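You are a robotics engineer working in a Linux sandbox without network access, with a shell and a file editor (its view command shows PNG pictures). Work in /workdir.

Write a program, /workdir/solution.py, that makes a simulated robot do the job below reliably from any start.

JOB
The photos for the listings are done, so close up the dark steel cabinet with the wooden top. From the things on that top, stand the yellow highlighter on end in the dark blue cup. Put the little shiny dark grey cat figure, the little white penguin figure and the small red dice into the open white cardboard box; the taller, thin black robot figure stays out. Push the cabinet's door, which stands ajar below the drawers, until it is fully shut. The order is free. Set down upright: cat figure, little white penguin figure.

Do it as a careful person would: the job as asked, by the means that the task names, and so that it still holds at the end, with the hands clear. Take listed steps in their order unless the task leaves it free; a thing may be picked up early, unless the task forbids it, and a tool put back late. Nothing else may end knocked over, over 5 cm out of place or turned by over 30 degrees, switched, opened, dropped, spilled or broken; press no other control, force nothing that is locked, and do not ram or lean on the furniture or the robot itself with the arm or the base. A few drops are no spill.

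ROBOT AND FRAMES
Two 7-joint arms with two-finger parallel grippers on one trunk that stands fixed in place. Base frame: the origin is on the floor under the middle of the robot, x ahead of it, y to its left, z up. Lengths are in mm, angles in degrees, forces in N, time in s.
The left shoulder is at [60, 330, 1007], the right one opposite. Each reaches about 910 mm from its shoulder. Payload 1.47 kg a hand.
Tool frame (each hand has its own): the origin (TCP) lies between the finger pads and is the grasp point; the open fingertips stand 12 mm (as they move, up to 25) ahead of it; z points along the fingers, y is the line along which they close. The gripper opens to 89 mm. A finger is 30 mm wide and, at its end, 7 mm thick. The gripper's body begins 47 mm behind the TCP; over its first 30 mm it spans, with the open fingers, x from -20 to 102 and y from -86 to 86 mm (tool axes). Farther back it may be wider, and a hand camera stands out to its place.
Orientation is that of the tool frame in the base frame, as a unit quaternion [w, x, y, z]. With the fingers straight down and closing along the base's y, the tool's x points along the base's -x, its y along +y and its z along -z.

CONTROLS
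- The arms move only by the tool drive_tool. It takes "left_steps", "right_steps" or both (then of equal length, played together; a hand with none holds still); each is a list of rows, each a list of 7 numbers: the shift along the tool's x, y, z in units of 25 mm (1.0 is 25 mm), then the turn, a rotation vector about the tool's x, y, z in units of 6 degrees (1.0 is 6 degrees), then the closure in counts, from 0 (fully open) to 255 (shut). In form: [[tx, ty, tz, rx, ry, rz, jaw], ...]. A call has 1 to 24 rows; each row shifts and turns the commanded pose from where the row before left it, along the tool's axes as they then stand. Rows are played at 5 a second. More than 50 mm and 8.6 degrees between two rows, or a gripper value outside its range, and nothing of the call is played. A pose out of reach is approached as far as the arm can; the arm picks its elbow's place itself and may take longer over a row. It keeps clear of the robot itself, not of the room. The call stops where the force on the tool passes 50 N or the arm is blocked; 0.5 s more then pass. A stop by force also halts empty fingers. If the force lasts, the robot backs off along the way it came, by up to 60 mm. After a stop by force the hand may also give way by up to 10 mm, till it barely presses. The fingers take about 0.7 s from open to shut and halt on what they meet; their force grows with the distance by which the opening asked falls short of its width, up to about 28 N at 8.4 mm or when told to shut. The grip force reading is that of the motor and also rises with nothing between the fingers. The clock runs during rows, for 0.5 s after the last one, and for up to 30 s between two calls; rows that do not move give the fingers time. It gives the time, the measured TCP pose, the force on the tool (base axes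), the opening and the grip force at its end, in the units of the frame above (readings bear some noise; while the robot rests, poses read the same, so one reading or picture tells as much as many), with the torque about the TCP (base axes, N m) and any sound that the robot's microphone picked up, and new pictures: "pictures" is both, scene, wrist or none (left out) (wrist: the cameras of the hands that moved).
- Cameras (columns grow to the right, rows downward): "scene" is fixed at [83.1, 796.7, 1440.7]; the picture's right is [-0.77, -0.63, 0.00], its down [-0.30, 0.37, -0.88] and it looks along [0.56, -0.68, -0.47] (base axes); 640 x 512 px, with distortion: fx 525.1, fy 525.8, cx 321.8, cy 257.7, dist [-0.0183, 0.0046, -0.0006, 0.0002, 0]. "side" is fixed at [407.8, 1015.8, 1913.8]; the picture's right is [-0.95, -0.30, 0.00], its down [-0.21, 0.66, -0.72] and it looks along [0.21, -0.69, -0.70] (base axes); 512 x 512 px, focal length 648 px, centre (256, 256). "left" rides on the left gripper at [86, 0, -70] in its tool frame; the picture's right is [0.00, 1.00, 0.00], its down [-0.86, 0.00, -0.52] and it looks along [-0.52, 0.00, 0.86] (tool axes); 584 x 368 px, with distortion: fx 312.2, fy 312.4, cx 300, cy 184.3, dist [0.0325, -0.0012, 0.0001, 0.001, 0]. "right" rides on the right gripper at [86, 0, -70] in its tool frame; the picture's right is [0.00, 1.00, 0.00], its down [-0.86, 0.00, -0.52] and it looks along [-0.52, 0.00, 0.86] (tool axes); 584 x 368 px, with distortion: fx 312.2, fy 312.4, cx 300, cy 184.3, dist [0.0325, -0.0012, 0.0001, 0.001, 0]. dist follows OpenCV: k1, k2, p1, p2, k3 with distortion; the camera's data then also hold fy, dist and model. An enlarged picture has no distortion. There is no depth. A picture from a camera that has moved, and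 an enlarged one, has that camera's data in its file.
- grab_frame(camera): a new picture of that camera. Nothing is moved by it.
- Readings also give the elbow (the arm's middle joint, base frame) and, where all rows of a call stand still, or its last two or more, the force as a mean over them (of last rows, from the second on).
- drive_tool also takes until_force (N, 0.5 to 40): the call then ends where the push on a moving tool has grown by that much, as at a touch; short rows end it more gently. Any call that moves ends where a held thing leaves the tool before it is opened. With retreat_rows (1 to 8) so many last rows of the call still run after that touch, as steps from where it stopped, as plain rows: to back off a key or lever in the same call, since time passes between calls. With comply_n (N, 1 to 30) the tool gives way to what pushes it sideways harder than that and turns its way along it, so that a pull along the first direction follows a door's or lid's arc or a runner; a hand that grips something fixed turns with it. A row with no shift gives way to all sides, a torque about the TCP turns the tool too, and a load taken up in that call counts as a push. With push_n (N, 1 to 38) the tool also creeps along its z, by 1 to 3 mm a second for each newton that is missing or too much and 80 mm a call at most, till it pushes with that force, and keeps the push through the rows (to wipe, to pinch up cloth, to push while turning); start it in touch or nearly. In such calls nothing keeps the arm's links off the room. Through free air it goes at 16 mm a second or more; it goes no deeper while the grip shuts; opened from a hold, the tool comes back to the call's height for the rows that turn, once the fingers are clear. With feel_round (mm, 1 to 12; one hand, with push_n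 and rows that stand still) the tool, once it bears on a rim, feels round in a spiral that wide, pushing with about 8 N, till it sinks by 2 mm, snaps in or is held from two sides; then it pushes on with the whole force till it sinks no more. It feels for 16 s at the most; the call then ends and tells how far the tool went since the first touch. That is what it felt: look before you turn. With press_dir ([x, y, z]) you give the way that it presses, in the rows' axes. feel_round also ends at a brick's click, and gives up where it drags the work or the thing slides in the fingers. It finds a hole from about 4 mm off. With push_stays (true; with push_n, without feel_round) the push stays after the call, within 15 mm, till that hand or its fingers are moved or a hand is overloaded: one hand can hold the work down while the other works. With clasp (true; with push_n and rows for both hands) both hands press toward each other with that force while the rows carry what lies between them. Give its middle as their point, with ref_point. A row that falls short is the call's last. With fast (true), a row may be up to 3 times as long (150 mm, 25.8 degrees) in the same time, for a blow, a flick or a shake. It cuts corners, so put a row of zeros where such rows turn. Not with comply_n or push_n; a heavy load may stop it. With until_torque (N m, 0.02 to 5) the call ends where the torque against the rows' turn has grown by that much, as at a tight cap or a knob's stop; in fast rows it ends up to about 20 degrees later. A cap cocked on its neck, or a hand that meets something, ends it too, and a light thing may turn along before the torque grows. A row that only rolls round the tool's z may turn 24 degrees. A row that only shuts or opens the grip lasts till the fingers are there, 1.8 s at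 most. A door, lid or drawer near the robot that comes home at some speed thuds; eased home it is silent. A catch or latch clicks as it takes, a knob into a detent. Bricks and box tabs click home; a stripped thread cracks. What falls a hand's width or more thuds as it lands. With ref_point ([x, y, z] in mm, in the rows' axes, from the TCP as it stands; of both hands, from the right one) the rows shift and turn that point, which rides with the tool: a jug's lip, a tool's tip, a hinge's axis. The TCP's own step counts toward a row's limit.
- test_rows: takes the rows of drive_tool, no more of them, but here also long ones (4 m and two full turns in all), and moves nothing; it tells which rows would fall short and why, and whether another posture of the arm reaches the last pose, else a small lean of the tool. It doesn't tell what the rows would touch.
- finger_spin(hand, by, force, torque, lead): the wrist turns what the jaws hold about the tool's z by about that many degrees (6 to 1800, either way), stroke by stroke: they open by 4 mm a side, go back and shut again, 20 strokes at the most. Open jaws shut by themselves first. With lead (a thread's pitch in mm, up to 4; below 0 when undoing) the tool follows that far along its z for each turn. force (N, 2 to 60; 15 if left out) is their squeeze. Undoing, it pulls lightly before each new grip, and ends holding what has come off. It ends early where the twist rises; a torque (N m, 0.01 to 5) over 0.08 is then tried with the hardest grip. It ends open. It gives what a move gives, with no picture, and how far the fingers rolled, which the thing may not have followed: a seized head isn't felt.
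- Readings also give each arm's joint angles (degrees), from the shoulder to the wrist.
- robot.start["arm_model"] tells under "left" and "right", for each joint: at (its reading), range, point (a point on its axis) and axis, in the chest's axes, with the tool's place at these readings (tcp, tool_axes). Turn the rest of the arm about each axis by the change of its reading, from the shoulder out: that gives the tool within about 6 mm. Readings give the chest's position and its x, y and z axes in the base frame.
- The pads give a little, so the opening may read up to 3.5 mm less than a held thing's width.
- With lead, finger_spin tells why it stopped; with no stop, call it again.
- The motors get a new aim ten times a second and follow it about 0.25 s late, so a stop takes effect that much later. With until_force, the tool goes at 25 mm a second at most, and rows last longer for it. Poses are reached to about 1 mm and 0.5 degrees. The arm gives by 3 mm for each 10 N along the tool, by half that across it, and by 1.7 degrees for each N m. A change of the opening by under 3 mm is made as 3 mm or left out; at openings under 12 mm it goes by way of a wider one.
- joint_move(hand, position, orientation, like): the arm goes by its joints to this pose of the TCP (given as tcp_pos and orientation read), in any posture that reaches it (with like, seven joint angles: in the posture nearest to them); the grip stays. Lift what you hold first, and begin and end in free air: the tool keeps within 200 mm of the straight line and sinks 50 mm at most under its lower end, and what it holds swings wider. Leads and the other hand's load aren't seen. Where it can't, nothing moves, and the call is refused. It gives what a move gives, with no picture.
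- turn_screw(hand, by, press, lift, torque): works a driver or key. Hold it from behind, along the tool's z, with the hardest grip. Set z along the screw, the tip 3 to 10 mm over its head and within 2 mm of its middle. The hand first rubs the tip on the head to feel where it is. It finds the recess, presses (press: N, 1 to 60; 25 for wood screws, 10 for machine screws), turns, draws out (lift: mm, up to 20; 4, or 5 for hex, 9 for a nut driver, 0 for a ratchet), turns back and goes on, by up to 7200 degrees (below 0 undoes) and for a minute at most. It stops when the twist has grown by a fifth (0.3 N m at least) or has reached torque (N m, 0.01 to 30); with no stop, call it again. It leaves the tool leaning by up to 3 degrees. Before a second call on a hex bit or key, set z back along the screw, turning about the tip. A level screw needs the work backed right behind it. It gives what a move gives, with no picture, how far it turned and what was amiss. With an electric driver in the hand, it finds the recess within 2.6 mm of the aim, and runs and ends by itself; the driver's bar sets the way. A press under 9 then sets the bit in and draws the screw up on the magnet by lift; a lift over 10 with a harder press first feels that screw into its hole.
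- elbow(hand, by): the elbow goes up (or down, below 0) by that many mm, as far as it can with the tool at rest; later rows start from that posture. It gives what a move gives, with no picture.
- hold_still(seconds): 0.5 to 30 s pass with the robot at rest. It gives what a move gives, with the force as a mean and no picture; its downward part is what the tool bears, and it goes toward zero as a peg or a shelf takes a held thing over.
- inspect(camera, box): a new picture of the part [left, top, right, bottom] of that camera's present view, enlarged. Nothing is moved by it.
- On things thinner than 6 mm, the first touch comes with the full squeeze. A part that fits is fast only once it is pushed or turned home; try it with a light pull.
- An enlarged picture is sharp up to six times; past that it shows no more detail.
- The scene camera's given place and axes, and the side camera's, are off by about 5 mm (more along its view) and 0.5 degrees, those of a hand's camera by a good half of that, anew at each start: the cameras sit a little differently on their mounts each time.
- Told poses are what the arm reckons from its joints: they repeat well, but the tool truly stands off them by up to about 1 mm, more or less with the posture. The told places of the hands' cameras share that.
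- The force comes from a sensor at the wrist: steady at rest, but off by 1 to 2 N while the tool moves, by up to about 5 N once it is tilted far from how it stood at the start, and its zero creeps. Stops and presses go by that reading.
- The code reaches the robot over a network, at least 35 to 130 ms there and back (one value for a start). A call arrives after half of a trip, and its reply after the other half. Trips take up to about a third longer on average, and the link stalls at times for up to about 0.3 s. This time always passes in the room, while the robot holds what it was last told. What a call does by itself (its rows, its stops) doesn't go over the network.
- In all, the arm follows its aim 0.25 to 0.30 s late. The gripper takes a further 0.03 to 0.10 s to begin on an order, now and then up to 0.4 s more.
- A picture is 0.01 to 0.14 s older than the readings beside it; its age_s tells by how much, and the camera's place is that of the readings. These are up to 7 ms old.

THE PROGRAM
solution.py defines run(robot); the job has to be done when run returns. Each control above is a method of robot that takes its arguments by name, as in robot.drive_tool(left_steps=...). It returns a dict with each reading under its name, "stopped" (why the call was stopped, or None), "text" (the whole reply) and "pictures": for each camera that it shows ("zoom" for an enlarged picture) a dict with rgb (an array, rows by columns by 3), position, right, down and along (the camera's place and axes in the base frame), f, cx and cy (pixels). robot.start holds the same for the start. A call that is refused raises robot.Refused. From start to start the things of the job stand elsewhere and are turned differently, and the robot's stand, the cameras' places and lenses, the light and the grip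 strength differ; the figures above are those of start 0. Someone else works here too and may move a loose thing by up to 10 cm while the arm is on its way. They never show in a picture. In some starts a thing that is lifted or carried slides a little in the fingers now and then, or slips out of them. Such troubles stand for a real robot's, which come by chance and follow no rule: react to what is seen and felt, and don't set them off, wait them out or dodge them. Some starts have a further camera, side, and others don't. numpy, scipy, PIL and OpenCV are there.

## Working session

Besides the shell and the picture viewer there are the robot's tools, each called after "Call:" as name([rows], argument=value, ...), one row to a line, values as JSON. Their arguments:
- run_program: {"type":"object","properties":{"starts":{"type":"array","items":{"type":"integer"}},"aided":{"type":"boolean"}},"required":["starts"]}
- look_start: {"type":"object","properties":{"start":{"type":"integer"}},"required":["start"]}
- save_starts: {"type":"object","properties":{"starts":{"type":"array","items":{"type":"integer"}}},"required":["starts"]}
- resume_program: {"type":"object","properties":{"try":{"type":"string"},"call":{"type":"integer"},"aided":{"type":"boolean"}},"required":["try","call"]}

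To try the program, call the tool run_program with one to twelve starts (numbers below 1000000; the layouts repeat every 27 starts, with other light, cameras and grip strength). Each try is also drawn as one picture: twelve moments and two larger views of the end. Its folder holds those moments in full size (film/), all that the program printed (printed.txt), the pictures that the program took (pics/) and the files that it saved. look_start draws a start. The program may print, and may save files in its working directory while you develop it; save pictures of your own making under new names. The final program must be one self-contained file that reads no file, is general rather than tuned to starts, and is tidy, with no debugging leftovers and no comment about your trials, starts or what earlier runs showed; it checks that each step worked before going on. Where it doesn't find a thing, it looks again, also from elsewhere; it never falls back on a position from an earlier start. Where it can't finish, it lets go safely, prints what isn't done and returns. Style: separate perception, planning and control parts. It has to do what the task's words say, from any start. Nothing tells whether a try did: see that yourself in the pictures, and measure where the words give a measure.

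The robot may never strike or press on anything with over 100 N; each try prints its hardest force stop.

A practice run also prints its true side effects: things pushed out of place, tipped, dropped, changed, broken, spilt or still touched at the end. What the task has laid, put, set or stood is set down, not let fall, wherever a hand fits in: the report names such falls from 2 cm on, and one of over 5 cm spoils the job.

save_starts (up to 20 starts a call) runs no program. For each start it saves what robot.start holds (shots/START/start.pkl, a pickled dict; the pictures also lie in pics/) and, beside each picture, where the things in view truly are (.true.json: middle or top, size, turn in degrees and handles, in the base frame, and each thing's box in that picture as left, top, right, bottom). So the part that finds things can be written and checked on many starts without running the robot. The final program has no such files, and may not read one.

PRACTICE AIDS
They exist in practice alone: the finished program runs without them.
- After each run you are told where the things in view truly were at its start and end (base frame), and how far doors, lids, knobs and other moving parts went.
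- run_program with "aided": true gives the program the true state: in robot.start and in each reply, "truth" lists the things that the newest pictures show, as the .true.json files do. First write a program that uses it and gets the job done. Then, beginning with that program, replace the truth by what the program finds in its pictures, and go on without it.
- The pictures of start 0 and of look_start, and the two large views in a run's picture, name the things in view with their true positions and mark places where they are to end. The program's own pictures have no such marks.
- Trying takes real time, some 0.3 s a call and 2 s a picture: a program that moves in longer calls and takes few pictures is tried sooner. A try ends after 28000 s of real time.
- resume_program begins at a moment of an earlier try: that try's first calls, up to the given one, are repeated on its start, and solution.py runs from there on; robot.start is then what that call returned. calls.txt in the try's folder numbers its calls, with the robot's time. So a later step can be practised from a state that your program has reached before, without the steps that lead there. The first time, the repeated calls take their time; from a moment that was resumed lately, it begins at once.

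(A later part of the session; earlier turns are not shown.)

```bash
cd /workdir && cat src/50_job*
```

```text
# ======================================================================================
# THE JOB
# ======================================================================================

class Drift(Setback):
    """A thing was seen somewhat off its expected place; its new pose is known."""


class Job:
    ORDER = (PEN, DICE, PENGUIN, CAT)
    MOST_ATTEMPTS = 6  # for each thing in each round
    GUARD = 8.0  # N: no descent goes on against more
    DOOR_LOOKOUTS = (((-110, -330, DOOR_TOP), 600, 10), ((-110, -400, DOOR_TOP), 450, 25))

    def __init__(self, robot):
        self.rig = Rig(robot)
        self.eyes = Eyes(self.rig)
        self.world, self.is_stale, self.door_is_shut = None, True, False

    # ---- Getting about.

    def go(self, hand, postures):
        """Bring the arm into the first of the postures that it finds a free way to. Returns its index."""
        rig, space = self.rig, Space(self.world, hand)
        for index in sorted({0, 1, len(postures) // 3, 2 * len(postures) // 3} & set(range(len(postures)))):
            path = free_path(space, rig.postures[hand], postures[index], rig.opening(hand), rig.loads[hand])
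            if path is not None:
                rig.run_through(hand, path)
                return index
        raise Setback(f"the {hand} arm finds no free way")

    def park(self, hand):
        if np.abs(self.rig.postures[hand] - PARKED[hand]).max() > 0.1:
            self.go(hand, [PARKED[hand]])

    def travel(self, hand, postures):
        """Like go, with the other arm out of the way and empty jaws shut."""
        self.park(other_hand(hand))
        self.rig.set_opening(hand, 0)
        return self.go(hand, postures)

    # ---- Looking.

    def look(self, hand, target, distance, slant, **aim):
        """Views of the target: one from the hand's camera, or none if the arm cannot get it there."""
        postures = viewpoints(Space(self.world.with_idle_arm_parked(hand), hand), target, distance, slant, **aim)
        if not len(postures):
            return []
        self.travel(hand, postures)
        return [self.eyes.view(hand)]

    def find_furniture(self):
        """Find the cabinet in the start's pictures, or else in more that are taken with the hands turned."""
        views = [self.eyes.view(*item) for item in self.rig.robot.start["pictures"].items()]
        for swing in (25, -50, 25):
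            self.world = world_from(views, self.rig.postures)
            if self.world:
                return
            for hand in HANDS:
                self.rig.reach(hand, [self.rig.pose(hand) @ turn("z", swing)])
            views = [self.eyes.view(camera) for camera in self.rig.cameras]
        raise Setback("the cabinet is nowhere to be seen")

    def scout(self):
        """The hand that is nearer to the middle of the top."""
        centre = apply(self.world.cabinet, SURFACE.mean(0))
        return min(HANDS, key=lambda hand: norm(SHOULDER[hand] - centre))

    def survey(self, thorough):
        """Look over the top and into the box and the cup, ever more closely, till nothing is missing."""
        world, hand, views = self.world, self.scout(), []
        for spots, distance, slant in survey_stages(world, thorough):
            for spot in spots:
                views += self.look(hand, spot, distance, slant)
            world.cabinet = find_cabinet(views, world.cabinet).pose
            world.things = things_on_top(views, world)
            if BOX in world.things and set(world.missing()) & set(GOALS):
                self.look_into_box(hand)
            if CUP in world.things and PEN in world.missing():
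                self.look_into_cup(hand)
            if not world.missing():
                return

    def examine(self, name):
        """Look at a figure on the top closely, from two sides."""
        views, spot = [], middle(name, self.world.things[name])
        for slant, aside in ((12, -50), (35, 50)):
            views += self.look(self.scout(), spot, 200, slant, aside=aside, raised=9)
        pose = examined(name, views, self.world)
        if pose is None:
            raise Setback(f"the {name} is not where it was")
        self.world.things[name] = pose

    def look_into_box(self, hand):
        views, centre = [], self.world.things[BOX][:3, 3]
        for aside in (-50, 50):
            views += self.look(hand, centre, 250, 22, aside=aside, raised=9)
        check_box(views, self.world)

    def look_into_cup(self, hand):
        world, cup = self.world, self.world.things[CUP]
        world.forget(PEN)
        for slant, aside in ((5, 0), (28, 60), (28, -60), (20, 0)):
            for view in self.look(hand, cup[:3, 3] + CUP_HEIGHT * UP, 190, slant, aside=aside, raised=9):
                if shows_pen_in_cup(view, world):
                    world.things[PEN] = cup @ shift(z=CUP_FLOOR)
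                    return

    def find_container(self, hand, container):
        """Look for the cup or the box, with a thing in the hand, after it has been moved."""
        world, views = self.world, self.eyes.fixed_views()
        for distance in (260, 380):
            views += self.look(hand, world.things[container][:3, 3], distance, 30, raised=9)
            others = world.with_things({name: pose for name, pose in world.things.items() if name not in world.contents(container)})
            for fit in sightings(container, views, others)[:1]:
                world.things = {**others.things, container: fit.pose}
                if container == BOX and set(world.missing()) & set(GOALS):
                    self.look_into_box(hand)
                return

    # ---- Picking and placing.

    def check_grip(self, move):
        if not self.rig.holds_something(move.hand):
            raise Setback(f"the {move.name} is not in the hand")

    def descend(self, hand, way, stops, name):
        """Go down the way from stop to stop, looking each time whether the named thing is still there.

        Returns the way, shifted to where the thing was seen from the upper stops.
        """
        world = self.world
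        for stop in stops:
            self.rig.reach(hand, [way[stop]], pace=5, until_force=self.GUARD)
            before, seen = world.things[name], tracked(name, [self.eyes.view(hand)], world)
            is_high = stop >= len(way) - 2
            if seen is None or displacement(name, before, seen) > (25 if is_high else 9):
                raise Setback(f"the {name} is not where it was")
            if is_high:
                world.things[name] = seen
                if displacement(name, before, seen) > 7:
                    raise Drift(f"the {name} is a little off")
                way = moved(way, middle(name, seen) - middle(name, before))
        return way

    def pick(self, move):
        rig, hand, name = self.rig, move.hand, move.name
        take = select(move.takes, self.travel(hand, move.takes.high))
        way = take.way
        try:
            rig.set_opening(hand, take.opening)
            way = self.descend(hand, way, [4, 3, 2, 1], name)
            rig.reach(hand, way[:1], pace=4, until_force=self.GUARD)
            rig.set_opening(hand, 0)
            way = safe_lift(self.world, move, take, way)
            self.world.forget(name)
            self.world.held = name
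            rig.loads[hand] = placed(np.linalg.inv(move.grip), SHAPES[name].spheres)
        finally:
            rig.withdraw(hand, way)
        self.check_grip(move)

    def set_down(self, move, rests):
        """Set the held thing down at its goal, or at one of the rests on the top if any are given."""
        rig, world, hand, name = self.rig, self.world, move.hand, move.name
        puts = plan_puts(world, move, rig.opening(hand) + 9, rests)
        put = select(puts, self.travel(hand, puts.high))
        self.check_grip(move)
        way = put.way
        try:
            if rests:
                rig.reach(hand, way[:1:-1], pace=5, until_force=self.GUARD)
            else:
                way = self.descend(hand, way, [4, 3], GOALS[name])
            rig.touch(hand, moved(way[0], -1.5 * UP), force=4, pace=1.2)
            self.check_grip(move)
            rig.set_opening(hand, put.opening)
            rig.loads[hand] = world.held = None
            world.things[name] = moved(put.thing, (way[0] - put.way[0])[:3, 3])
        finally:
            rig.withdraw(hand, way)

    def place(self, move):
        """Set the held thing down as planned, or if that keeps failing on a free spot of the top."""
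        hand, name, has_moved = move.hand, move.name, False
        for attempt in range(7):
            try:
                if attempt > 4:
                    return self.set_down(move, upright_rests(self.world, name) + lying_rests(self.world, name))
                if has_moved:
                    self.find_container(hand, GOALS[name])
                return self.set_down(move, [] if move.rest is None else [move.rest])
            except Setback as setback:
                self.check_grip(move)
                has_moved = not isinstance(setback, Drift)
        raise Setback(f"there is no place for the {name}")

    def let_go(self):
        """Leave the hands empty. What one still holds is lowered till it rests on something."""
        rig = self.rig
        for hand in HANDS:
            above = rig.pose(hand)
            if rig.holds_something(hand) and rig.touch(hand, moved(above, (TOP - above[2, 3]) * UP), force=4, pace=3):
                rig.set_opening(hand, rig.opening(hand) + 14)
                rig.withdraw(hand, above[None])
            rig.loads[hand] = self.world.held = None

    def push_free(self, name, nudge):
        """Push a hemmed-in thing out into the open. Where it has got to has to be seen anew."""
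        rig, hand = self.rig, nudge.hand
        self.travel(hand, [nudge.posture])
        self.world.forget(name)
        try:
            rig.reach(hand, nudge.way[1:], pace=4, until_force=self.GUARD)
        finally:
            rig.follow(hand, [moved(rig.pose(hand), (nudge.way[0] - nudge.way[1])[:3, 3])], pace=11)

    def advance(self, name, thorough):
        """Bring the thing one move nearer to its goal, and look at the outcome. Returns whether there is a way on."""
        world, goal = self.world, GOALS[name]
        if self.is_stale or {name, goal} & set(world.missing()):
            self.survey(thorough)
            self.is_stale = False
        if {name, goal} & set(world.missing()) or world.is_stowed(name):
            return False
        if name in FIGURES and name not in world.contents(BOX):
            self.examine(name)
        if move := plan_move(world, name) or plan_fetch(world, name):
            self.pick(move)
            self.place(move)
            if name in world.contents(goal):
                (self.look_into_cup if goal == CUP else self.look_into_box)(move.hand)
        elif nudge := plan_nudge(world, name):
            self.push_free(name, nudge)
        else:
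            print(f"No hand can bring the {name} into the {goal} from where it is")
            return False
        return True

    def stow(self, name, thorough):
        for _ in range(self.MOST_ATTEMPTS):
            try:
                if self.world.is_stowed(name) or not self.advance(name, thorough):
                    return
            except Drift:
                continue
            except Setback as setback:
                print(f"Looking again, since {setback}")
                self.let_go()
                self.world.forget(name)
                self.is_stale = True

    # ---- The door.

    def look_at_door(self):
        """The angle at which the door is seen to stand ajar, or None."""
        views = []
        for spot, distance, slant in self.DOOR_LOOKOUTS:
            views += self.look(self.scout(), apply(self.world.cabinet, spot), distance, slant)
        return find_door_angle(views, self.world.cabinet)

    def push_door(self):
        """Push the door till it stops. Returns whether it latched, or stopped flush with the cabinet's front."""
        rig, pushes, inward = self.rig, door_pushes(self.world), self.world.cabinet[:3, 0]
        if not pushes:
            raise Setback("no hand reaches the door")
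        hand = pushes[0].hand
        pushes = [push for push in pushes if push.hand == hand]
        push = pushes[self.travel(hand, [push.posture for push in pushes])]
        heard_before = len(rig.sounds)
        try:
            rig.reach(hand, push.descent, pace=5, slack=12, until_force=15)
            try:
                rig.reach(hand, push.swing[:-1], pace=5, slack=12, until_force=25)
                stopped = rig.follow(hand, [push.swing[-1], moved(push.swing[-1], 15 * inward)], pace=2, until_force=12)
                gap = (push.swing[-1] - rig.pose(hand))[:3, 3] @ inward
            finally:
                rig.follow(hand, [push.swing[2], push.descent[-1]], pace=20)
        finally:
            rig.withdraw(hand, np.array(push.descent[::-1]))
        return any("click" in sound for sound in rig.sounds[heard_before:]) or (stopped and abs(gap) < 8)

    def shut_door(self):
        world = self.world
        for _ in range(4):
            try:
                world.door_angle = self.look_at_door() or max(world.door_angle, 8.0)
                if self.push_door():
                    world.door_angle = 0.0
                    self.door_is_shut = self.look_at_door() is None
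                if self.door_is_shut:
                    return
            except Setback as setback:
                print(f"Trying the door again, since {setback}")

    # ---- All of it.

    def work(self):
        self.find_furniture()
        for thorough in (False, True, True):
            self.is_stale = True
            for name in self.ORDER:
                self.stow(name, thorough)
        self.shut_door()
        for hand in HANDS:
            self.park(hand)

    def undone(self):
        left = [f"the {name} is not in the {goal} as asked" for name, goal in GOALS.items()
                if not (self.world and self.world.is_stowed(name))]
        return left + ["the door is not shut"] * (not self.door_is_shut)


def run(robot):
    job = Job(robot)
    try:
        job.work()
    except Setback as setback:
        print(f"Stopped, since {setback}")
    print("Not done: " + "; ".join(job.undone()) if job.undone() else "All done.")
```

```bash
cd /workdir && cat src/24_views* src/26_finding*
```

```text
# ======================================================================================
# PERCEPTION
# ======================================================================================

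# ---- Pictures, and what their pixels say.

def ramp(value, against, in_favour):
    """Evidence that runs from -1 to +1."""
    return np.clip(2 * (value - against) / (in_favour - against) - 1, -1, 1).astype(np.float32)


def morph(image, operation, size):
    size = 2 * int(size / 2) + 1
    return cv2.morphologyEx(image, operation, np.ones((size, size), np.uint8))


def slopes(image):
    return cv2.Sobel(image, -1, 1, 0, scale=1 / 8), cv2.Sobel(image, -1, 0, 1, scale=1 / 8)


def tracer(mask):
    """Weights (xx, xy, yy) that sum up the edges of a view along the mask's outline."""
    x, y = slopes(cv2.GaussianBlur(mask.astype(np.float32), (0, 0), 0.9))
    return cv2.merge([x * x, 2 * x * y, y * y]) / (np.hypot(x, y)[..., None] + 1e-6)


class View:
    """A picture freed from distortion, with its camera. Its tints are maps of evidence for kinds of surface."""

    def __init__(self, picture):
        self.position = np.array(picture["position"], float)
        self.axes = np.array([picture[key] for key in ("right", "down", "along")])
        self.focus = np.array([picture["f"], picture.get("fy", picture["f"])])
        self.centre = np.array([picture["cx"], picture["cy"]])
        self.scale = picture["f"] / max(self.position[2] - TOP, 60)  # pixels to the mm, at the most, on the top
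        lens = np.eye(3)
        lens[[0, 1], [0, 1]], lens[:2, 2] = self.focus, self.centre
        self.size = np.array(picture["rgb"].shape[1::-1])
        maps = cv2.initUndistortRectifyMap(lens, np.array(picture.get("dist", np.zeros(5))), None, lens,
                                           tuple(self.size.tolist()), cv2.CV_32FC1)
        self.rgb = cv2.remap(picture["rgb"].astype(np.float32), *maps, cv2.INTER_LINEAR, borderMode=cv2.BORDER_REPLICATE)
        self.clear = np.all([(m > 2) & (m < end - 3) for m, end in zip(maps, self.size)], 0)
        self.read_tints()

    def read_tints(self):
        """Colour ratios relative to the wood's; they hardly change with the light or in shadow."""
        logs = np.log(cv2.GaussianBlur(self.rgb, (0, 0), 0.8) + 6)
        red, green, blue = logs.transpose(2, 0, 1)
        woody = (np.abs(red - green - 0.27) < 0.15) & (np.abs(red - blue - 0.8) < 0.3) & (red > 4.3)
        wood = np.median(logs[woody], 0) if woody.mean() > 0.02 else np.log([170, 130, 76], dtype=np.float32)
        red, green, blue = (logs - wood).transpose(2, 0, 1)
        bluish, greenish = blue - red, green - red
        self.light = (red + green + blue) / 3
        ground = morph(np.maximum(cv2.GaussianBlur(bluish, (0, 0), 2), -0.05), cv2.MORPH_OPEN, 36 * self.scale)
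        black = np.minimum(ramp(morph(self.light, cv2.MORPH_BLACKHAT, 36 * self.scale), 0.7, 1.2), ramp(greenish, 0.4, 0.2))
        speck = np.maximum(ramp(bluish - ground, 0.15, 0.5), black)
        yellow = np.minimum(ramp(green - blue + 0.5 * np.minimum(green, 0), 0.2, 0.65), ramp(abs(greenish - 0.3), 0.5, 0.3))
        murk = np.minimum(ramp(self.light, -1.4, -1.9), 0)
        self.tints = {
            "wood": np.min([ramp(np.abs(bluish), 0.55, 0.35), ramp(greenish, 0.8, 0.5), ramp(self.light, -1.6, -1.2)], 0),
            "plain": np.maximum(np.minimum(ramp(bluish, 0.25, 0.55), ramp(blue - green, -0.35, -0.05)), murk),
            "speck": np.maximum(speck, np.minimum(yellow, 0)) * (1 + ramp(ground, 0.45, 0.3)) / 2,
            "yellow": np.maximum(yellow, np.minimum(speck, 0)),
            "red": np.maximum(morph(ramp(greenish, -0.12, -0.45), cv2.MORPH_CLOSE, 4 * self.scale), np.minimum(speck, 0)),
            "pink": morph(ramp(greenish, 0.15, -0.1), cv2.MORPH_CLOSE, 4 * self.scale),
            "blue": np.maximum(ramp(blue - green, 0.55, 0.85), murk),
            "green": ramp(green - blue + wood[1] - wood[2], 0.3, 0.6),
            "ridge": 2 + 2 * ramp(morph(blue, cv2.MORPH_TOPHAT, 5 * self.scale + 4), 0.04, 0.3),
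        }

    def project(self, points):
        """Pixels of those points that lie in front of the camera."""
        local = (points - self.position) @ self.axes.T
        local = local[local[:, 2] > 20]
        return local[:, :2] / local[:, 2:] * self.focus + self.centre

    def point_at(self, pixel, height):
        ray = np.append((pixel - self.centre) / self.focus, 1) @ self.axes
        return self.position + ray * (height - self.position[2]) / ray[2]

    def hide(self, spheres):
        """Disregard the pixels that the spheres cover."""
        mask = np.zeros(self.size[::-1], np.uint8)
        depth = (spheres[:, :3] - self.position) @ self.axes[2]
        spheres, depth = spheres[depth > spheres[:, 3] + 20], depth[depth > spheres[:, 3] + 20]
        radii = self.focus[0] * (spheres[:, 3] + 1) * norm(spheres[:, :3] - self.position) / depth ** 2
        for (u, v), radius in zip(self.project(spheres[:, :3]), radii):
            cv2.circle(mask, (int(u), int(v)), int(radius) + 2, 1, -1)
        self.clear &= mask == 0

    def outline(self, parts):
        """The window of the picture that convex parts lie in, and their mask in it."""
        hulls = [pixels for pixels in map(self.project, parts) if len(pixels)]
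        every = np.concatenate(hulls) if hulls else np.zeros((1, 2))
        low = np.clip(every.min(0) - 3, 0, self.size - 1).astype(int)
        high = np.clip(every.max(0) + 5, low + 1, self.size).astype(int)
        mask = np.zeros((high - low)[::-1], np.uint8)
        for pixels in hulls:
            cv2.fillConvexPoly(mask, cv2.convexHull(((pixels - low) * 16).astype(np.int32)), 1, shift=4)
        return (slice(low[1], high[1]), slice(low[0], high[0])), mask

    def cover(self, pose, parts, margin=0.0):
        """Mask of the parts in the whole picture, grown or shrunk by about `margin` mm."""
        cover = np.zeros(self.size[::-1], np.uint8)
        window, cover[window] = self.outline([apply(pose, part) for part in parts])
        scale = self.focus[0] / norm(apply(pose, parts[0].mean(0)) - self.position)
        return morph(cover, cv2.MORPH_DILATE if margin > 0 else cv2.MORPH_ERODE, 2 * abs(margin) * scale + 1) > 0

    def roughness(self, within):
        """Evidence for a body with crisp edges on the smooth floor of the box."""
        grey = cv2.GaussianBlur(np.sqrt(self.rgb.mean(2) + 4), (0, 0), 1.2)
        bends = np.sqrt(sum(cv2.Sobel(grey, -1, *order) ** 2 for order in ((2, 0), (1, 1), (1, 1), (0, 2))))
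        bends = cv2.GaussianBlur(bends, (0, 0), 1.2)
        bends = np.where(within, bends / np.median(bends), 0)
        solid = morph(morph(bends, cv2.MORPH_CLOSE, 10 * self.scale), cv2.MORPH_OPEN, 6 * self.scale + 3)
        return ramp(solid, 1.5, 3.5)

    def edges(self):
        """Evidence for a crisp edge, as a quadratic form (xx, xy, yy) in the direction across it."""
        fine = cv2.GaussianBlur(np.sqrt(self.rgb + 4), (0, 0), 1.0)
        x, y = slopes(fine - cv2.GaussianBlur(fine, (0, 0), 4))
        form = np.dstack([(x * x).mean(2), (x * y).mean(2), (y * y).mean(2)])
        strength = form[..., :1] + form[..., 2:]
        return 4 * cv2.GaussianBlur(form / (strength + 0.08 ** 2 + 3 * np.median(strength)), (0, 0), 0.8) - np.float32([1.2, 0, 1.2])


# ---- Fitting the models to the evidence.

# A pose, the evidence summed over its outlines, the mean evidence there, how light the body is beside the wood,
# and how much of its outline the best view shows, and shows filled.
Fit = namedtuple("Fit", "pose score match light shown filled")


class Search:
    """The evidence that some views hold for one body: pairs of a view and its maps for the body's tints."""

    def __init__(self, looks, witnesses):
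        self.looks, self.tint, self.witnesses = looks, next(iter(looks)), witnesses
        self.points = np.concatenate([part for parts in looks.values() for part in parts])

    def outlines(self, pose):
        for tint, parts in self.looks.items():
            parts = [apply(pose, part) for part in parts]
            for view, maps in self.witnesses:
                yield view, maps[tint], *view.outline(parts)

    def score(self, pose):
        return sum(float((evidence[window] * mask).sum()) for _, evidence, window, mask in self.outlines(pose))

    def match(self, pose):
        weight = sum(float((np.abs(evidence[window]) * mask).sum()) for _, evidence, window, mask in self.outlines(pose))
        return self.score(pose) / max(weight, 1)

    def judge(self, pose):
        shown, filled, lights = 0.0, 0.0, [[0.0]]
        for view, evidence, window, mask in islice(self.outlines(pose), len(self.witnesses)):
            pixels = view.project(apply(pose, np.concatenate(self.looks[self.tint]))).astype(np.float32)
            whole = max(mask.sum(), 1, 0.8 * cv2.contourArea(cv2.convexHull(pixels)) if len(pixels) else np.inf)
            inside = evidence[window] * mask
            shown, filled = max(shown, np.sum(np.abs(inside) > 0.3) / whole), max(filled, np.sum(inside > 0.3) / whole)
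            lights.append(view.light[window][inside > 0.3])
        return Fit(pose, self.score(pose), self.match(pose), np.percentile(np.concatenate(lights), 70), shown, filled)

    def refine(self, pose, step, trust=0.01):
        """Shift and turn the body on its floor till it fits best, trying steps of about `step` mm first.

        With more trust in the given pose, it takes clearer evidence to move it.
        """
        centre, lever = apply(pose, self.points.mean(0)), np.ptp(self.points, axis=0).max() / 2
        drag = trust * lever * sum((view.focus[0] / norm(view.position - centre)) ** 2 for view, _ in self.witnesses)

        def changed(change):
            return moved(turn("z", np.degrees(change[2] / lever)) @ moved(pose, -centre), centre + (*change[:2], 0))

        def cost(change):
            return drag * norm(change) - self.score(changed(change))

        change = np.zeros(3)
        for size in (step, -step / 3):
            simplex = change + np.r_[np.zeros((1, 3)), size * np.eye(3)]
            change = minimize(cost, change, method="Nelder-Mead",
                              options=dict(initial_simplex=simplex, xatol=0.3, fatol=np.inf)).x
        return self.judge(changed(change))

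    def seeds(self, width, height, count=3):
        """Spots at that height behind the densest patches of evidence."""
        spots = []
        for view, maps in self.witnesses:
            size = max(3, int(0.7 * width * view.scale))
            density = cv2.blur(maps[self.tint], (size, size))
            for _ in range(count):
                _, peak, _, pixel = cv2.minMaxLoc(cv2.GaussianBlur(density, (0, 0), 2))
                if peak < 0.05:
                    break
                cv2.circle(density, pixel, 2 * size + 4, -1, -1)
                spot = view.point_at(pixel, height)
                if all(norm(spot - other) > width for other in spots):
                    spots.append(spot)
        return spots

    def best_near(self, poses, step, tries=2):
        """The best fit that grows out of the most promising of the poses."""
        promising = sorted(poses, key=self.score, reverse=True)[:tries]
        return max((self.refine(pose, step) for pose in promising), key=lambda fit: fit.score)


class Tracing(Search):
    """A search that goes mostly by crisp edges along the outline, so that shadows do not mislead it. For close views."""

    def support(self, pose):
        """Summed over the views: the evidence within the outline and along it, and the outline's visible length."""
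        total = np.zeros(3)
        for (_, maps), (_, evidence, window, mask) in zip(self.witnesses, self.outlines(pose)):
            seen = maps["ground"][window]
            weights = tracer(mask)[seen]
            total += (evidence[window] * mask).sum(), (weights * maps["edges"][window][seen]).sum(), weights[:, ::2].sum()
        return total

    def score(self, pose):
        return self.support(pose) @ (0.3, 6, 0)

    def match(self, pose):
        _, along, length = self.support(pose)
        return along / max(length, 1) - 0.35


def find_cabinet(views, guess=None):
    """The cabinet's frame, from its wooden top."""
    search = Search({"wood": [np.r_[SURFACE, FRONT_EDGE]]}, [(view, {"wood": view.tints["wood"] * view.clear}) for view in views])
    if guess is not None:
        return search.refine(guess, 8)
    poses = [shift(x, y) @ turn("z", yaw) @ shift(*-SURFACE.mean(0)[:2])
             for x, y, _ in search.seeds(150, TOP, 2) for yaw in range(-60, 91, 15)]
    return search.best_near(poses, 64, 4) if poses else None


def open_ground(view, world, name, boxed):
    """Pixels that can tell about the thing: those with a known background and nothing else in them."""
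    if boxed:
        ground = view.cover(world.things[BOX], [BOX_RIM], -6) & ~view.cover(world.things[BOX], BOX_CREASES, 3)
    else:
        ground = view.cover(world.cabinet, [SURFACE], -5)
        if name in (BOX, CUP):
            ground |= view.cover(world.cabinet, [SURFACE[SURFACE[:, 0] > TOP_BACK - 60], WALL], -5)
        ground &= ~view.cover(world.cabinet, WIRING, 6)
    for other, pose in world.things.items():
        if other != name and not (boxed and other == BOX):
            ground &= ~view.cover(pose, [part for parts in LOOKS[other].values() for part in parts], 4)
    return ground & view.clear


def search_for(name, views, world, boxed=False, traced=False):
    """The search for a thing on the top or in the box. In there, figures hardly differ in tint and are always traced."""
    witnesses, traced = [], name in FIGURES and (traced or boxed)
    for view in views:
        ground = open_ground(view, world, name, boxed)
        tints = dict(view.tints)
        if boxed:
            tints.update(speck=view.roughness(ground), red=tints["pink"])
        elif name in FIGURES:
            tints["speck"] = np.clip(tints["speck"] + 0.6 * (1 + view.roughness(ground)), -1, 1)
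        maps = {tint: tints[tint] * ground for tint in LOOKS[name]}
        witnesses.append((view, {**maps, "edges": view.edges(), "ground": ground} if traced else maps))
    return (Tracing if traced else Search)(LOOKS[name], witnesses)


def resting_fit(search, name, spot, floor):
    """The best fit near the spot. A figure counts as lying only where that fits clearly better."""
    step, spread, turn_step, fits = 25 if name in (BOX, CUP) else 6, np.zeros(1), 30, []
    if isinstance(search, Tracing):
        step, spread, turn_step = 3, np.arange(-15, 16, 5), 20
    spots = list(product(spot[0] + spread, spot[1] + spread))
    if name != PEN:
        turns = {BOX: range(0, 180, 20), DICE: (0, 30, 60), ROBOT_FIGURE: (0, 60, 120)}.get(name, (0,))
        fits.append(search.best_near([shift(*xy, floor) @ turn("z", yaw) for xy in spots for yaw in turns], step))
    if name == PEN or name in FIGURES:
        slid = shift(z=-12 * (name == PEN))
        fits.append(search.best_near([lying_pose(name, *xy, yaw, floor) @ slid for xy in spots for yaw in range(0, 360, turn_step)],
                                     step, 5))
    return max(fits, key=lambda fit: fit.score * (1.15 if is_upright(fit.pose) else 1))


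def sightings(name, views, world, boxed=False):
    """Convincing fits of the thing on the top or in the box, apart from each other, the best first."""
    search, floor = search_for(name, views, world, boxed), TOP + BOX_FLOOR * boxed
    width, height = {BOX: (100, 45), CUP: (60, 105), ROBOT_FIGURE: (20, 45), PEN: (15, 8), DICE: (18, 10)}.get(name, (18, 18))
    fits = [resting_fit(search, name, spot, floor) for spot in search.seeds(width, floor + height)]
    found = []
    for fit in sorted(fits, key=lambda fit: -fit.score):
        here = middle(name, fit.pose)
        has_room = world.is_within(BOX, apply(fit.pose, search.points)).mean() > 0.95 if boxed else world.on_top(here)
        if (has_room and fit.filled > (0.25 if name == CUP else 0.45) and fit.match > 0.1 and (name != ROBOT_FIGURE or fit.light < -0.5)
                and all(norm(here - middle(name, other.pose)) > 22 for other in found)):
            found.append(fit)
    return found


def find_things(names, views, world, boxed=False):
    """Enter those of the named things in the world that the views show, the large and telling ones first."""
    for name in (CUP, BOX, PEN, DICE, ROBOT_FIGURE):
        for fit in sightings(name, views, world, boxed)[:1] if name in names else ():
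            world.things[name] = fit.pose
    options = [[None] + [(name, fit) for fit in sightings(name, views, world, boxed)[:2]] for name in FIGURES if name in names]
    choices = [dict(filter(None, choice)) for choice in product(*options)]
    world.things.update({name: fit.pose for name, fit in max(choices, key=plausibility).items()})


def plausibility(figures):
    """How well some fits, by the figures' names, are borne out by their evidence and their brightness."""
    spots = [middle(name, fit.pose) for name, fit in figures.items()]
    if len(spots) == 2 and norm(spots[0] - spots[1]) < 16:
        return -np.inf
    return sum(np.log(fit.score / 5) - ((fit.light - FIGURE_LIGHT[name]) / 0.4) ** 2 for name, fit in figures.items())


def find_door_angle(views, cabinet):
    """The angle at which the views show the lit top edge of the door standing out, or None."""
    angles = np.arange(6, 61, 0.5)
    angle, across, along = grid(angles, np.linspace(-14, DOOR_THICKNESS + 14, 13), np.linspace(200, DOOR_WIDTH - 10, 40))
    points = (cabinet @ turn("z", -angle) @ shift(across, -along, DOOR_TOP))[:, :3, 3]
    total = np.zeros(len(angles))
    for view in views:
        if len(pixels := view.project(points)) == len(points):
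            pixels = pixels.astype(np.float32).reshape(-1, 40, 2)
            clear = view.clear & ~view.cover(cabinet, [cuboid(*DRAWER_HANDLES)], 6)
            light = cv2.remap(np.where(clear, view.light, np.nan), pixels, None, cv2.INTER_LINEAR,
                              borderValue=np.nan).reshape(len(angles), 13, 40)
            strip, sides = light[:, 5:8].mean(1), (light[:, :3].mean(1), light[:, -3:].mean(1))
            total += sum(np.nan_to_num(np.tanh((strip - side) / 0.15)).mean(1) for side in sides)
    return angles[total.argmax()] if total.max() > 0.3 + 0.35 * len(views) else None
```

```bash
cd /workdir && cat src/28_eyes* src/30_planning* src/32_paths*
```

```text
# ---- Keeping the world up to date.

FINGER_REACH, FINGER_DISTANCE = 20, 116.0  # pixels that the fingers may be off, and their distance from the camera
CAMERA_ADVANCES = np.arange(-8, 9.0)       # how far a hand's camera may sit ahead of its told place


def finger_votes(view, tool, opening):
    """How well the fingers' outline fits the picture, for each advance of the camera and each shift in pixels."""
    edges, reach, votes = view.edges(), FINGER_REACH, []
    for advance in CAMERA_ADVANCES:
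        mask = view.cover(moved(tool, -advance * view.axes[2]), finger_looks(opening))
        top, left, right = rows.min() - 8, columns.min() - 8, columns.max() + 8
        around = edges[top - reach:top + 60 + reach, left - reach:right + reach]
        votes.append(cv2.matchTemplate(around, tracer(mask[top:top + 60, left:right]), cv2.TM_CCORR))
    return np.array(votes)


def camera_offset(votes, focus):
    """How far the camera sits off its told place, in its own axes. Small offsets are the more likely."""
    advance, row, column = grid(CAMERA_ADVANCES, *2 * [np.arange(FINGER_REACH, -FINGER_REACH - 1, -1)])
    offsets = np.c_[np.c_[column, row] / focus * (FINGER_DISTANCE - advance[:, None]), advance]
    return offsets[np.argmax(votes.ravel() * np.exp(-norm(offsets / (13, 13, 26)) ** 2))]


class Eyes:
    """Takes the pictures. From the empty fingers in them, it learns how each hand's camera really sits."""

    def __init__(self, rig):
        self.rig, self.votes = rig, {}

    def view(self, camera, picture=None):
        rig, view = self.rig, View(picture or self.rig.picture(camera))
        if camera in HANDS and rig.opening(camera) < 70 and not rig.holds_something(camera):
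            self.votes[camera] = self.votes.get(camera, 0) + finger_votes(view, rig.pose(camera), rig.opening(camera))
        if camera in self.votes:
            view.position += camera_offset(self.votes[camera], view.focus) @ view.axes
        view.hide(rig.body())
        return view

    def fixed_views(self):
        return [self.view(camera) for camera in self.rig.cameras if camera not in HANDS]


def world_from(views, postures):
    """The world with its cabinet and door but no things yet, or None if the cabinet does not show."""
    fit = find_cabinet(views)
    if fit is None or fit.match < 0.3:
        return None
    world = World(fit.pose, postures)
    world.door_angle = find_door_angle(views, fit.pose) or 0.0
    return world


def things_on_top(views, world):
    """All things found anew, and those that the views say nothing against.

    The cup and the box keep their contents unless they have moved.
    """
    seen, inside = world.with_things({}), {container: world.contents(container) for container in (CUP, BOX)}
    loose = [name for name in LOOKS if name not in inside[CUP] + inside[BOX]]
    find_things(loose, views, seen)
    for name in set(loose) & set(world.things) - set(seen.things):
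        pose = tracked(name, views, seen.with_things({**seen.things, name: world.things[name]}))
        if pose is not None:
            seen.things[name] = pose
    for container, contents in inside.items():
        if contents and container in seen.things and displacement(container, world.things[container], seen.things[container]) < 10:
            seen.things.update({name: world.things[name] for name in (container, *contents)})
    return seen.things


LEAST_MATCH = {BOX: 0.3, CUP: 0.15, PEN: -0.55, DICE: -0.7}  # sheen and shade may leave little of a thing's tint


def tracked(name, views, world):
    """The thing's pose as close views show it, or None if it is gone. It stays as it was if they cannot tell."""
    believed = world.things[name]
    search = search_for(name, views, world, name in world.contents(BOX), traced=not is_upright(believed))
    if search.judge(believed).shown < 0.25:
        return believed
    fit = search.refine(believed, 4, 0.3 if name in GOALS else 0.1)
    return fit.pose if fit.shown > 0.1 and fit.match > LEAST_MATCH.get(name, -0.2) else None


def examined(name, views, world):
    """The figure's pose, standing or lying, as close views of its place show it, or None if it is gone."""
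    boxed, believed = name in world.contents(BOX), world.things[name]
    search = search_for(name, views, world, boxed, traced=True)
    if search.judge(believed).shown < 0.25:
        return believed
    fit = resting_fit(search, name, middle(name, believed), world.floor_under(name))
    return fit.pose if fit.match > -0.1 and fit.filled > 0.5 else None


def check_box(views, world):
    """Bring the box and its contents up to date, and look in it for the things that are missing."""
    box = tracked(BOX, views, world)
    if box is None:
        world.forget(BOX)
        return
    world.things[BOX] = box
    for name in world.contents(BOX):
        world.things[name] = (examined if name in FIGURES else tracked)(name, views, world)
        if world.things[name] is None:
            world.forget(name)
    find_things([name for name in world.missing() if name in GOALS], views, world, boxed=True)


def shows_pen_in_cup(view, world):
    mouth = view.cover(world.things[CUP], [CUP_RIM], -6) & view.clear
    scale = view.focus[0] / norm(world.things[CUP][:3, 3] + CUP_HEIGHT / 2 * UP - view.position)
    return np.sum(mouth & (view.tints["green"] > 0.3)) > 60 * scale ** 2


# ======================================================================================
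# PLANNING
# ======================================================================================

# ---- Kinematics, for whole batches of postures at once.

def link_frames(hand, q):
    """Axes and origin (x, y, z, o) of each link for postures q of shape (n, 7)."""
    x, y, z = (np.tile(axis, (len(q), 1)) for axis in np.eye(3))
    origin, frames = np.tile(SHOULDER[hand], (len(q), 1)), []
    cosines, sines = np.cos(q.T)[..., None], np.sin(q.T)[..., None]
    for (twist, length, offset), c, s in zip(CHAIN, cosines, sines):
        if twist:
            y, z = twist * z, -twist * y
        origin = origin + length * x + offset * z
        x, y = c * x + s * y, c * y - s * x
        frames.append((x, y, z, origin))
    return np.array(frames).transpose(2, 0, 3, 1)


def tool_poses(frames):
    poses = np.tile(np.eye(4), (len(frames), 1, 1))
    poses[:, :3] = frames[:, 6]
    return moved(poses, FLANGE_TO_TCP * poses[:, :3, 2])


def tool_at(hand, q):
    return tool_poses(link_frames(hand, q[None]))[0]


def arm_centres(hand, frames):
    """Centres (3, n, m) of the links' spheres."""
    owner, spheres = ARMS[hand]
    return np.einsum("nmij,mj->inm", frames[:, owner], np.c_[spheres[:, :3], np.ones(len(owner))]).astype(np.float32)


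def arm_spheres(hand, q, gripper):
    """The spheres of an arm in one posture, with those given in its tool's frame."""
    centres = arm_centres(hand, link_frames(hand, q[None]))[:, 0].T
    return np.r_[np.c_[centres, ARMS[hand][1][:, 3]], placed(tool_at(hand, q), gripper)]


def solve_postures(hand, targets, q, rounds=30):
    """Least joint motion from q to the target poses, as the arm's own controller does it.

    Returns the postures and which of them reach their target inside the joint limits.
    """
    q, lever = q.copy(), 250.0
    todo, reached = np.arange(len(q)), np.zeros(len(q), bool)
    for _ in range(rounds):
        frames = link_frames(hand, q[todo])
        poses = tool_poses(frames)
        twist = Rotation.from_matrix(targets[todo, :3, :3] @ poses[:, :3, :3].transpose(0, 2, 1)).as_rotvec()
        error = np.c_[(targets[todo, :3, 3] - poses[:, :3, 3]) / lever, twist]
        reached[todo] = norm(error) < 5e-4
        keep = ~reached[todo]
        todo, frames, poses, error = todo[keep], frames[keep], poses[keep], error[keep]
        if not len(todo):
            break
        axes, arms = frames[..., 2], (poses[:, None, :3, 3] - frames[..., 3]) / lever
        columns = np.concatenate([np.cross(axes, arms), axes], -1)
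        damping = (1e-5 + 0.02 * norm(error) ** 2)[:, None, None] * np.eye(6)
        step = (columns @ np.linalg.solve(columns.transpose(0, 2, 1) @ columns + damping, error[..., None]))[..., 0]
        q[todo] += step / np.maximum(1, np.abs(step).max(1, keepdims=True) / 0.4)
        q[todo, 3] = np.minimum(q[todo, 3], JOINT_HIGH[3] + 0.05)
    return q, reached & within_limits(q)


def within_limits(q):
    return np.all((q > JOINT_LOW) & (q < JOINT_HIGH), -1)


def wrapped(angles):
    return (angles + np.pi) % (2 * np.pi) - np.pi


def fresh_postures(hand, targets, swivel):
    """Elbow-up postures for the targets, the elbow swung sideways by about `swivel` degrees."""
    wrist = targets[:, :3, 3] - 247 * targets[:, :3, 2] - SHOULDER[hand]
    q = np.tile(np.radians([0, 0, swivel, 70, 0, 50, 0.0]), (len(targets), 1))
    q[:, 0] = np.arctan2(wrist[:, 1], wrist[:, 0]) - 0.8 * np.radians(swivel)
    q[:, 1] = np.radians(15) - np.arctan2(wrist[:, 2] - 100, norm(wrist[:, :2]))
    poses = tool_poses(link_frames(hand, q))
    relative = poses[:, :3, :3].transpose(0, 2, 1) @ targets[:, :3, :3]
    q[:, 6] = np.arctan2(relative[:, 1, 0] - relative[:, 0, 1], relative[:, 0, 0] + relative[:, 1, 1])
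    q, _ = solve_postures(hand, targets, q)
    twisted = np.cos(q[:, 2]) < -0.2
    q[twisted, :3] = q[twisted, :3] * (1, -1, 1) + (np.pi, 0, np.pi)
    return solve_postures(hand, targets, wrapped(q), 1)


def wrist_distance(hand, targets):
    """Least distance of the wrist from the shoulder at these tool poses."""
    hub = targets[:, :3, 3] - 247 * targets[:, :3, 2] - SHOULDER[hand]
    along = np.sum(hub * targets[:, :3, 2], 1)
    return np.hypot(along, np.sqrt(np.maximum(norm(hub) ** 2 - along ** 2, 0)) - 76)


def blend(start, end, fractions):
    """Poses on the straight way from start to end."""
    fractions = np.asarray(fractions)[:, None]
    twist = Rotation.from_matrix(start[:3, :3].T @ end[:3, :3]).as_rotvec()
    poses = shift(*(start[:3, 3] + fractions * (end[:3, 3] - start[:3, 3])).T)
    poses[:, :3, :3] = start[:3, :3] @ Rotation.from_rotvec(fractions * twist).as_matrix()
    return poses


def pose_gap(a, b):
    """Distance and angle (degrees) between two poses."""
    return norm(a[:3, 3] - b[:3, 3]), np.degrees(Rotation.from_matrix(a[:3, :3].T @ b[:3, :3]).magnitude())


# ---- Obstacles: functions that give the distance of points (3, ...) from them.

def in_frame(frame, points):
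    """Coordinates of points in an upright frame."""
    (c, s), (ox, oy, oz) = frame[:2, 0].tolist(), frame[:3, 3].tolist()
    x, y = points[0] - ox, points[1] - oy
    return c * x + s * y, c * y - s * x, points[2] - oz


def block(frame, low, high):
    def distance(points):
        return np.sqrt(sum(np.maximum(np.abs(v - (a + b) / 2) - (b - a) / 2, 0) ** 2
                           for v, a, b in zip(in_frame(frame, points), low, high)))
    return distance


def box_walls(frame):
    def distance(points):
        x, y, z = in_frame(frame, points)
        x, y = np.abs(x) - (BOX_HALF[0] - BOX_WALL / 2), np.abs(y) - (BOX_HALF[1] - BOX_WALL / 2)
        aside = np.hypot(np.maximum(x, 0), np.maximum(y, 0)) - np.minimum(np.maximum(x, y), 0)
        return np.hypot(np.maximum(aside - BOX_WALL / 2, 0), np.maximum(z - BOX_HEIGHT, 0))
    return distance


def cup_wall(frame):
    def distance(points):
        x, y, z = in_frame(frame, points)
        radius = CUP_FOOT_RADIUS + (CUP_RIM_RADIUS - CUP_FOOT_RADIUS) * np.minimum(z / CUP_HEIGHT, 1) - CUP_WALL / 2
        return np.hypot(np.maximum(np.abs(np.hypot(x, y) - radius) - CUP_WALL / 2, 0), np.maximum(z - CUP_HEIGHT, 0))
    return distance


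def balls(spheres):
    spheres = spheres.tolist()

    def distance(points):
        nearest = np.inf
        for x, y, z, r in spheres:
            nearest = np.minimum(nearest, np.sqrt((points[0] - x) ** 2 + (points[1] - y) ** 2 + (points[2] - z) ** 2) - r)
        return nearest
    return distance


def door_blocks(cabinet, angle):
    frame = cabinet @ turn("z", -angle)
    return [block(frame, (0, -DOOR_WIDTH, DOOR_BOTTOM), (DOOR_THICKNESS, 0, DOOR_TOP)),
            block(frame, (-40, -600, 310), (0, -570, 480))]


def carried(poses, spheres):
    """Centres (3, n, m) of spheres that ride with each of the poses."""
    centres = poses[:, :3, :3].astype(np.float32) @ spheres[:, :3].T.astype(np.float32)
    return (centres + poses[:, :3, 3:].astype(np.float32)).transpose(1, 0, 2)


def least_gap(obstacles, centres, radii):
    gap = np.full(centres.shape[1], 1e3)
    for obstacle in obstacles:
        gap = np.minimum(gap, (obstacle(centres) - radii.astype(np.float32)).min(1))
    return gap


def gripper_gap(poses, opening, obstacles, enough=14.0):
    """Clearance of the gripper, exact where it is under `enough`."""
    hull, fine = hull_spheres(opening), gripper_spheres(opening)
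    centres, gap = carried(poses, hull), np.full(len(poses), enough)
    for obstacle in obstacles:
        near = np.flatnonzero((least_gap([obstacle], centres, hull[:, 3]) < gap) & (gap > 0))
        for part in np.array_split(near, len(near) // 1000 + 1):
            gap[part] = np.minimum(gap[part], least_gap([obstacle], carried(poses[part], fine), fine[:, 3]))
    return gap


def shortfall(value, wanted, least):
    """Cost that grows from 0 at `wanted` to 1 at `least`, and is infinite beyond it."""
    lack = np.maximum((wanted - value) / (wanted - least), 0)
    return np.where(lack > 1, np.inf, lack ** 2)


class Space:
    """The room as one arm has to mind it."""

    def __init__(self, world, hand, without=(), door=True):
        self.hand, self.cabinet = hand, world.cabinet
        other = other_hand(hand)
        self.partner = balls(arm_spheres(other, world.postures[other], hull_spheres(FULL_OPENING)) + (0, 0, 0, 20))
        self.stand = [block(np.eye(4), *corners) for corners in STAND]
        self.carcass = block(world.cabinet, *CARCASS)
        self.obstacles = [block(world.cabinet, *corners) for corners in FIXTURES]
        cord = np.concatenate([beads((*a, TOP + 4), (*b, TOP + 4), 7, 25) for a, b in zip(CORD, CORD[1:])])
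        self.obstacles.append(balls(placed(world.cabinet, cord)))
        if door:
            self.obstacles += door_blocks(world.cabinet, world.door_angle)
        self.containers = [walls(world.things[name]) for name, walls in ((BOX, box_walls), (CUP, cup_wall)) if name in world.things]
        self.obstacles += self.containers if len(self.containers) == 2 else [block(world.cabinet, *UNSEEN_CLUTTER)]
        self.obstacles += [balls(placed(pose, SHAPES[name].spheres)) for name, pose in world.things.items()
                           if name in SHAPES and name not in without]

    def arm_gap(self, q):
        """Clearance of the arm from the room, the other arm and itself."""
        frames, (owner, spheres) = link_frames(self.hand, q), ARMS[self.hand]
        centres, radii, hull = arm_centres(self.hand, frames), spheres[:, 3], hull_spheres(60)
        hand = carried(tool_poses(frames), hull)
        free = owner > 0
        gap = least_gap(self.obstacles + self.stand + [self.carcass, self.partner], centres[..., free], radii[free])
        gap = np.minimum(gap, least_gap(self.stand + [self.partner], hand, hull[:, 3]))
        for inner, outer, outer_radii, slack in ((owner < 3, hand, hull[:, 3], 0),
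                                                 (owner < 2, centres[..., owner > 3], radii[owner > 3], 5),
                                                 (owner == 4, hand[..., :-3], hull[:-3, 3], 10)):
            apart = np.sqrt(np.sum((centres[..., inner, None] - outer[:, :, None]) ** 2, 0))
            gap = np.minimum(gap, (apart - radii[inner, None] - outer_radii).min((1, 2)) + slack)
        return gap

    def travel_gap(self, q, opening, load=None):
        """Clearance of the whole arm, with what it holds (spheres in the tool's frame)."""
        poses, obstacles = tool_poses(link_frames(self.hand, q)), self.obstacles + [self.carcass]
        gap = np.minimum(self.arm_gap(q), gripper_gap(poses, opening, obstacles, 30.0))
        if load is not None:
            centres = carried(poses, load)
            gap = np.minimum(gap, least_gap(obstacles + [self.partner], centres, load[:, 3]))
        return gap

    def postures(self, *stages):
        """Postures that follow each row of tool poses through the stages. Returns cost, first and last posture."""
        count = len(stages[0])
        cost, first, last = np.full(count, np.inf), np.zeros((count, 7)), np.zeros((count, 7))
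        for swivel in (0, 35, -35, 70, -70):
            todo = np.flatnonzero(cost > 0.3 + abs(swivel) / 100)
            if not len(todo):
                break
            start, ok = fresh_postures(self.hand, stages[0][todo], swivel)
            todo, start = todo[ok], start[ok]
            q, worst = start, np.zeros(len(todo))
            for stage in stages if len(todo) else ():
                q, ok = solve_postures(self.hand, stage[todo], q, 12)
                margin = np.degrees(np.minimum(q - JOINT_LOW, JOINT_HIGH - q)[:, [0, 1, 2, 4, 5, 6]].min(1))
                here = 2 * shortfall(self.arm_gap(q), 35, 10) + shortfall(margin, 20, 3)
                worst = np.maximum(worst, np.where(ok, here, np.inf))
            worst += abs(swivel) / 200
            better = worst < cost[todo]
            cost[todo[better]], first[todo[better]], last[todo[better]] = worst[better], start[better], q[better]
        return cost, first, last


# ---- Free paths in joint space.

JOINT_SWEEP = np.array([700, 700, 500, 500, 250, 280, 110.0])  # mm that a radian of each joint may move the hand


def between(a, b, step=12.0):
    return np.linspace(a, b, int(norm((b - a) * JOINT_SWEEP) / step) + 2)


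def free_path(space, start, goal, opening, load=None):
    """Postures whose straight connections lead from start to goal with room to spare, or None.

    A load is kept low over the top, so that it would not fall far.
    """
    ends = np.array([start, goal])
    end_gaps = space.travel_gap(ends, opening, load)
    end_spots = apply(np.linalg.inv(space.cabinet), tool_poses(link_frames(space.hand, ends))[:, :3, 3])

    def is_free(q, room, headroom):
        from_ends = norm((q[:, None] - ends) * JOINT_SWEEP)
        needed = np.minimum(room, (np.minimum(end_gaps, room) - 1.5 + 0.04 * from_ends).min(1))
        free = space.travel_gap(q, opening, load) > needed
        if load is not None:
            spots = apply(np.linalg.inv(space.cabinet), tool_poses(link_frames(space.hand, q))[:, :3, 3])
            free &= (spots[:, 0] > min(end_spots[:, 0].min() - 8, 50)) & (spots[:, 2] < end_spots[:, 2].max() + headroom)
        return free

    random = np.random.default_rng(0)
    for room, headroom in ((22, 60), (14, 120), (9, 300)):
        def leg_is_free(a, b):
            q = between(a, b)
            return is_free(q[::6], room, headroom).all() and is_free(q, room, headroom).all()

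        if leg_is_free(start, goal):
            return [start, goal]
        stops = np.concatenate([raised_postures(space.hand, start, goal), tucked_postures(space.hand, start, goal),
                                scattered_postures(random, start, goal)])
        stops = stops[is_free(stops, room + 4, headroom)]
        path = shortest_route(np.r_[ends, stops], leg_is_free)
        if path is not None:
            return straightened(path, leg_is_free)
    return None


def raised_postures(hand, start, goal):
    """Stops above and around the straight way of the tool."""
    fractions, dx, dy, dz = grid(np.linspace(0, 1, 5), (-60, 0, 60), (-60, 0, 60), (0, 45, 110))
    targets = moved(blend(tool_at(hand, start), tool_at(hand, goal), fractions), np.c_[dx, dy, dz])
    q, ok = solve_postures(hand, targets, start + fractions[:, None] * (goal - start))
    return q[ok]


def tucked_postures(hand, start, goal):
    """Stops with the arm partly or wholly folded up over its shoulder."""
    along, folded, swung = grid(np.linspace(0, 1, 9), np.linspace(0, 1, 6), np.radians([-20, 0, 20]))
    q = start + along[:, None] * (goal - start)
    q[:, 1:6] += folded[:, None] * (PARKED[hand] - q)[:, 1:6]
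    q[:, 0] += swung
    return q[within_limits(q)]


def scattered_postures(random, start, goal, count=500):
    spread = random.uniform(0.05, 0.7, (count, 1)) * random.normal(size=(count, 7))
    q = start + random.uniform(0, 1, (count, 1)) * (goal - start) + spread
    return q[within_limits(q)]


def shortest_route(stops, leg_is_free, most_checks=250):
    """Shortest way from stop 0 to stop 1; legs are only checked once they lie on it."""
    length = norm((stops[:, None] - stops) * JOINT_SWEEP)
    cost, checked = length + length ** 2 / 150 + 20, set()
    while len(checked) < most_checks:
        _, before = dijkstra(np.where(np.isfinite(cost), cost, 0), indices=0, return_predecessors=True)
        if before[1] < 0:
            return None
        route = [1]
        while route[0]:
            route.insert(0, before[route[0]])
        for leg in zip(route, route[1:]):
            if leg not in checked:
                checked.add(leg)
                if not leg_is_free(*stops[list(leg)]):
                    cost[leg] = cost[leg[::-1]] = np.inf
                    break
        else:
            return list(stops[route])
    return None


def straightened(path, leg_is_free):
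    """The path without the stops that it does not need."""
    kept = [0]
    while kept[-1] < len(path) - 1:
        kept.append(next(i for i in range(len(path) - 1, 0, -1) if i == kept[-1] + 1 or leg_is_free(path[kept[-1]], path[i])))
    return [path[i] for i in kept]
```

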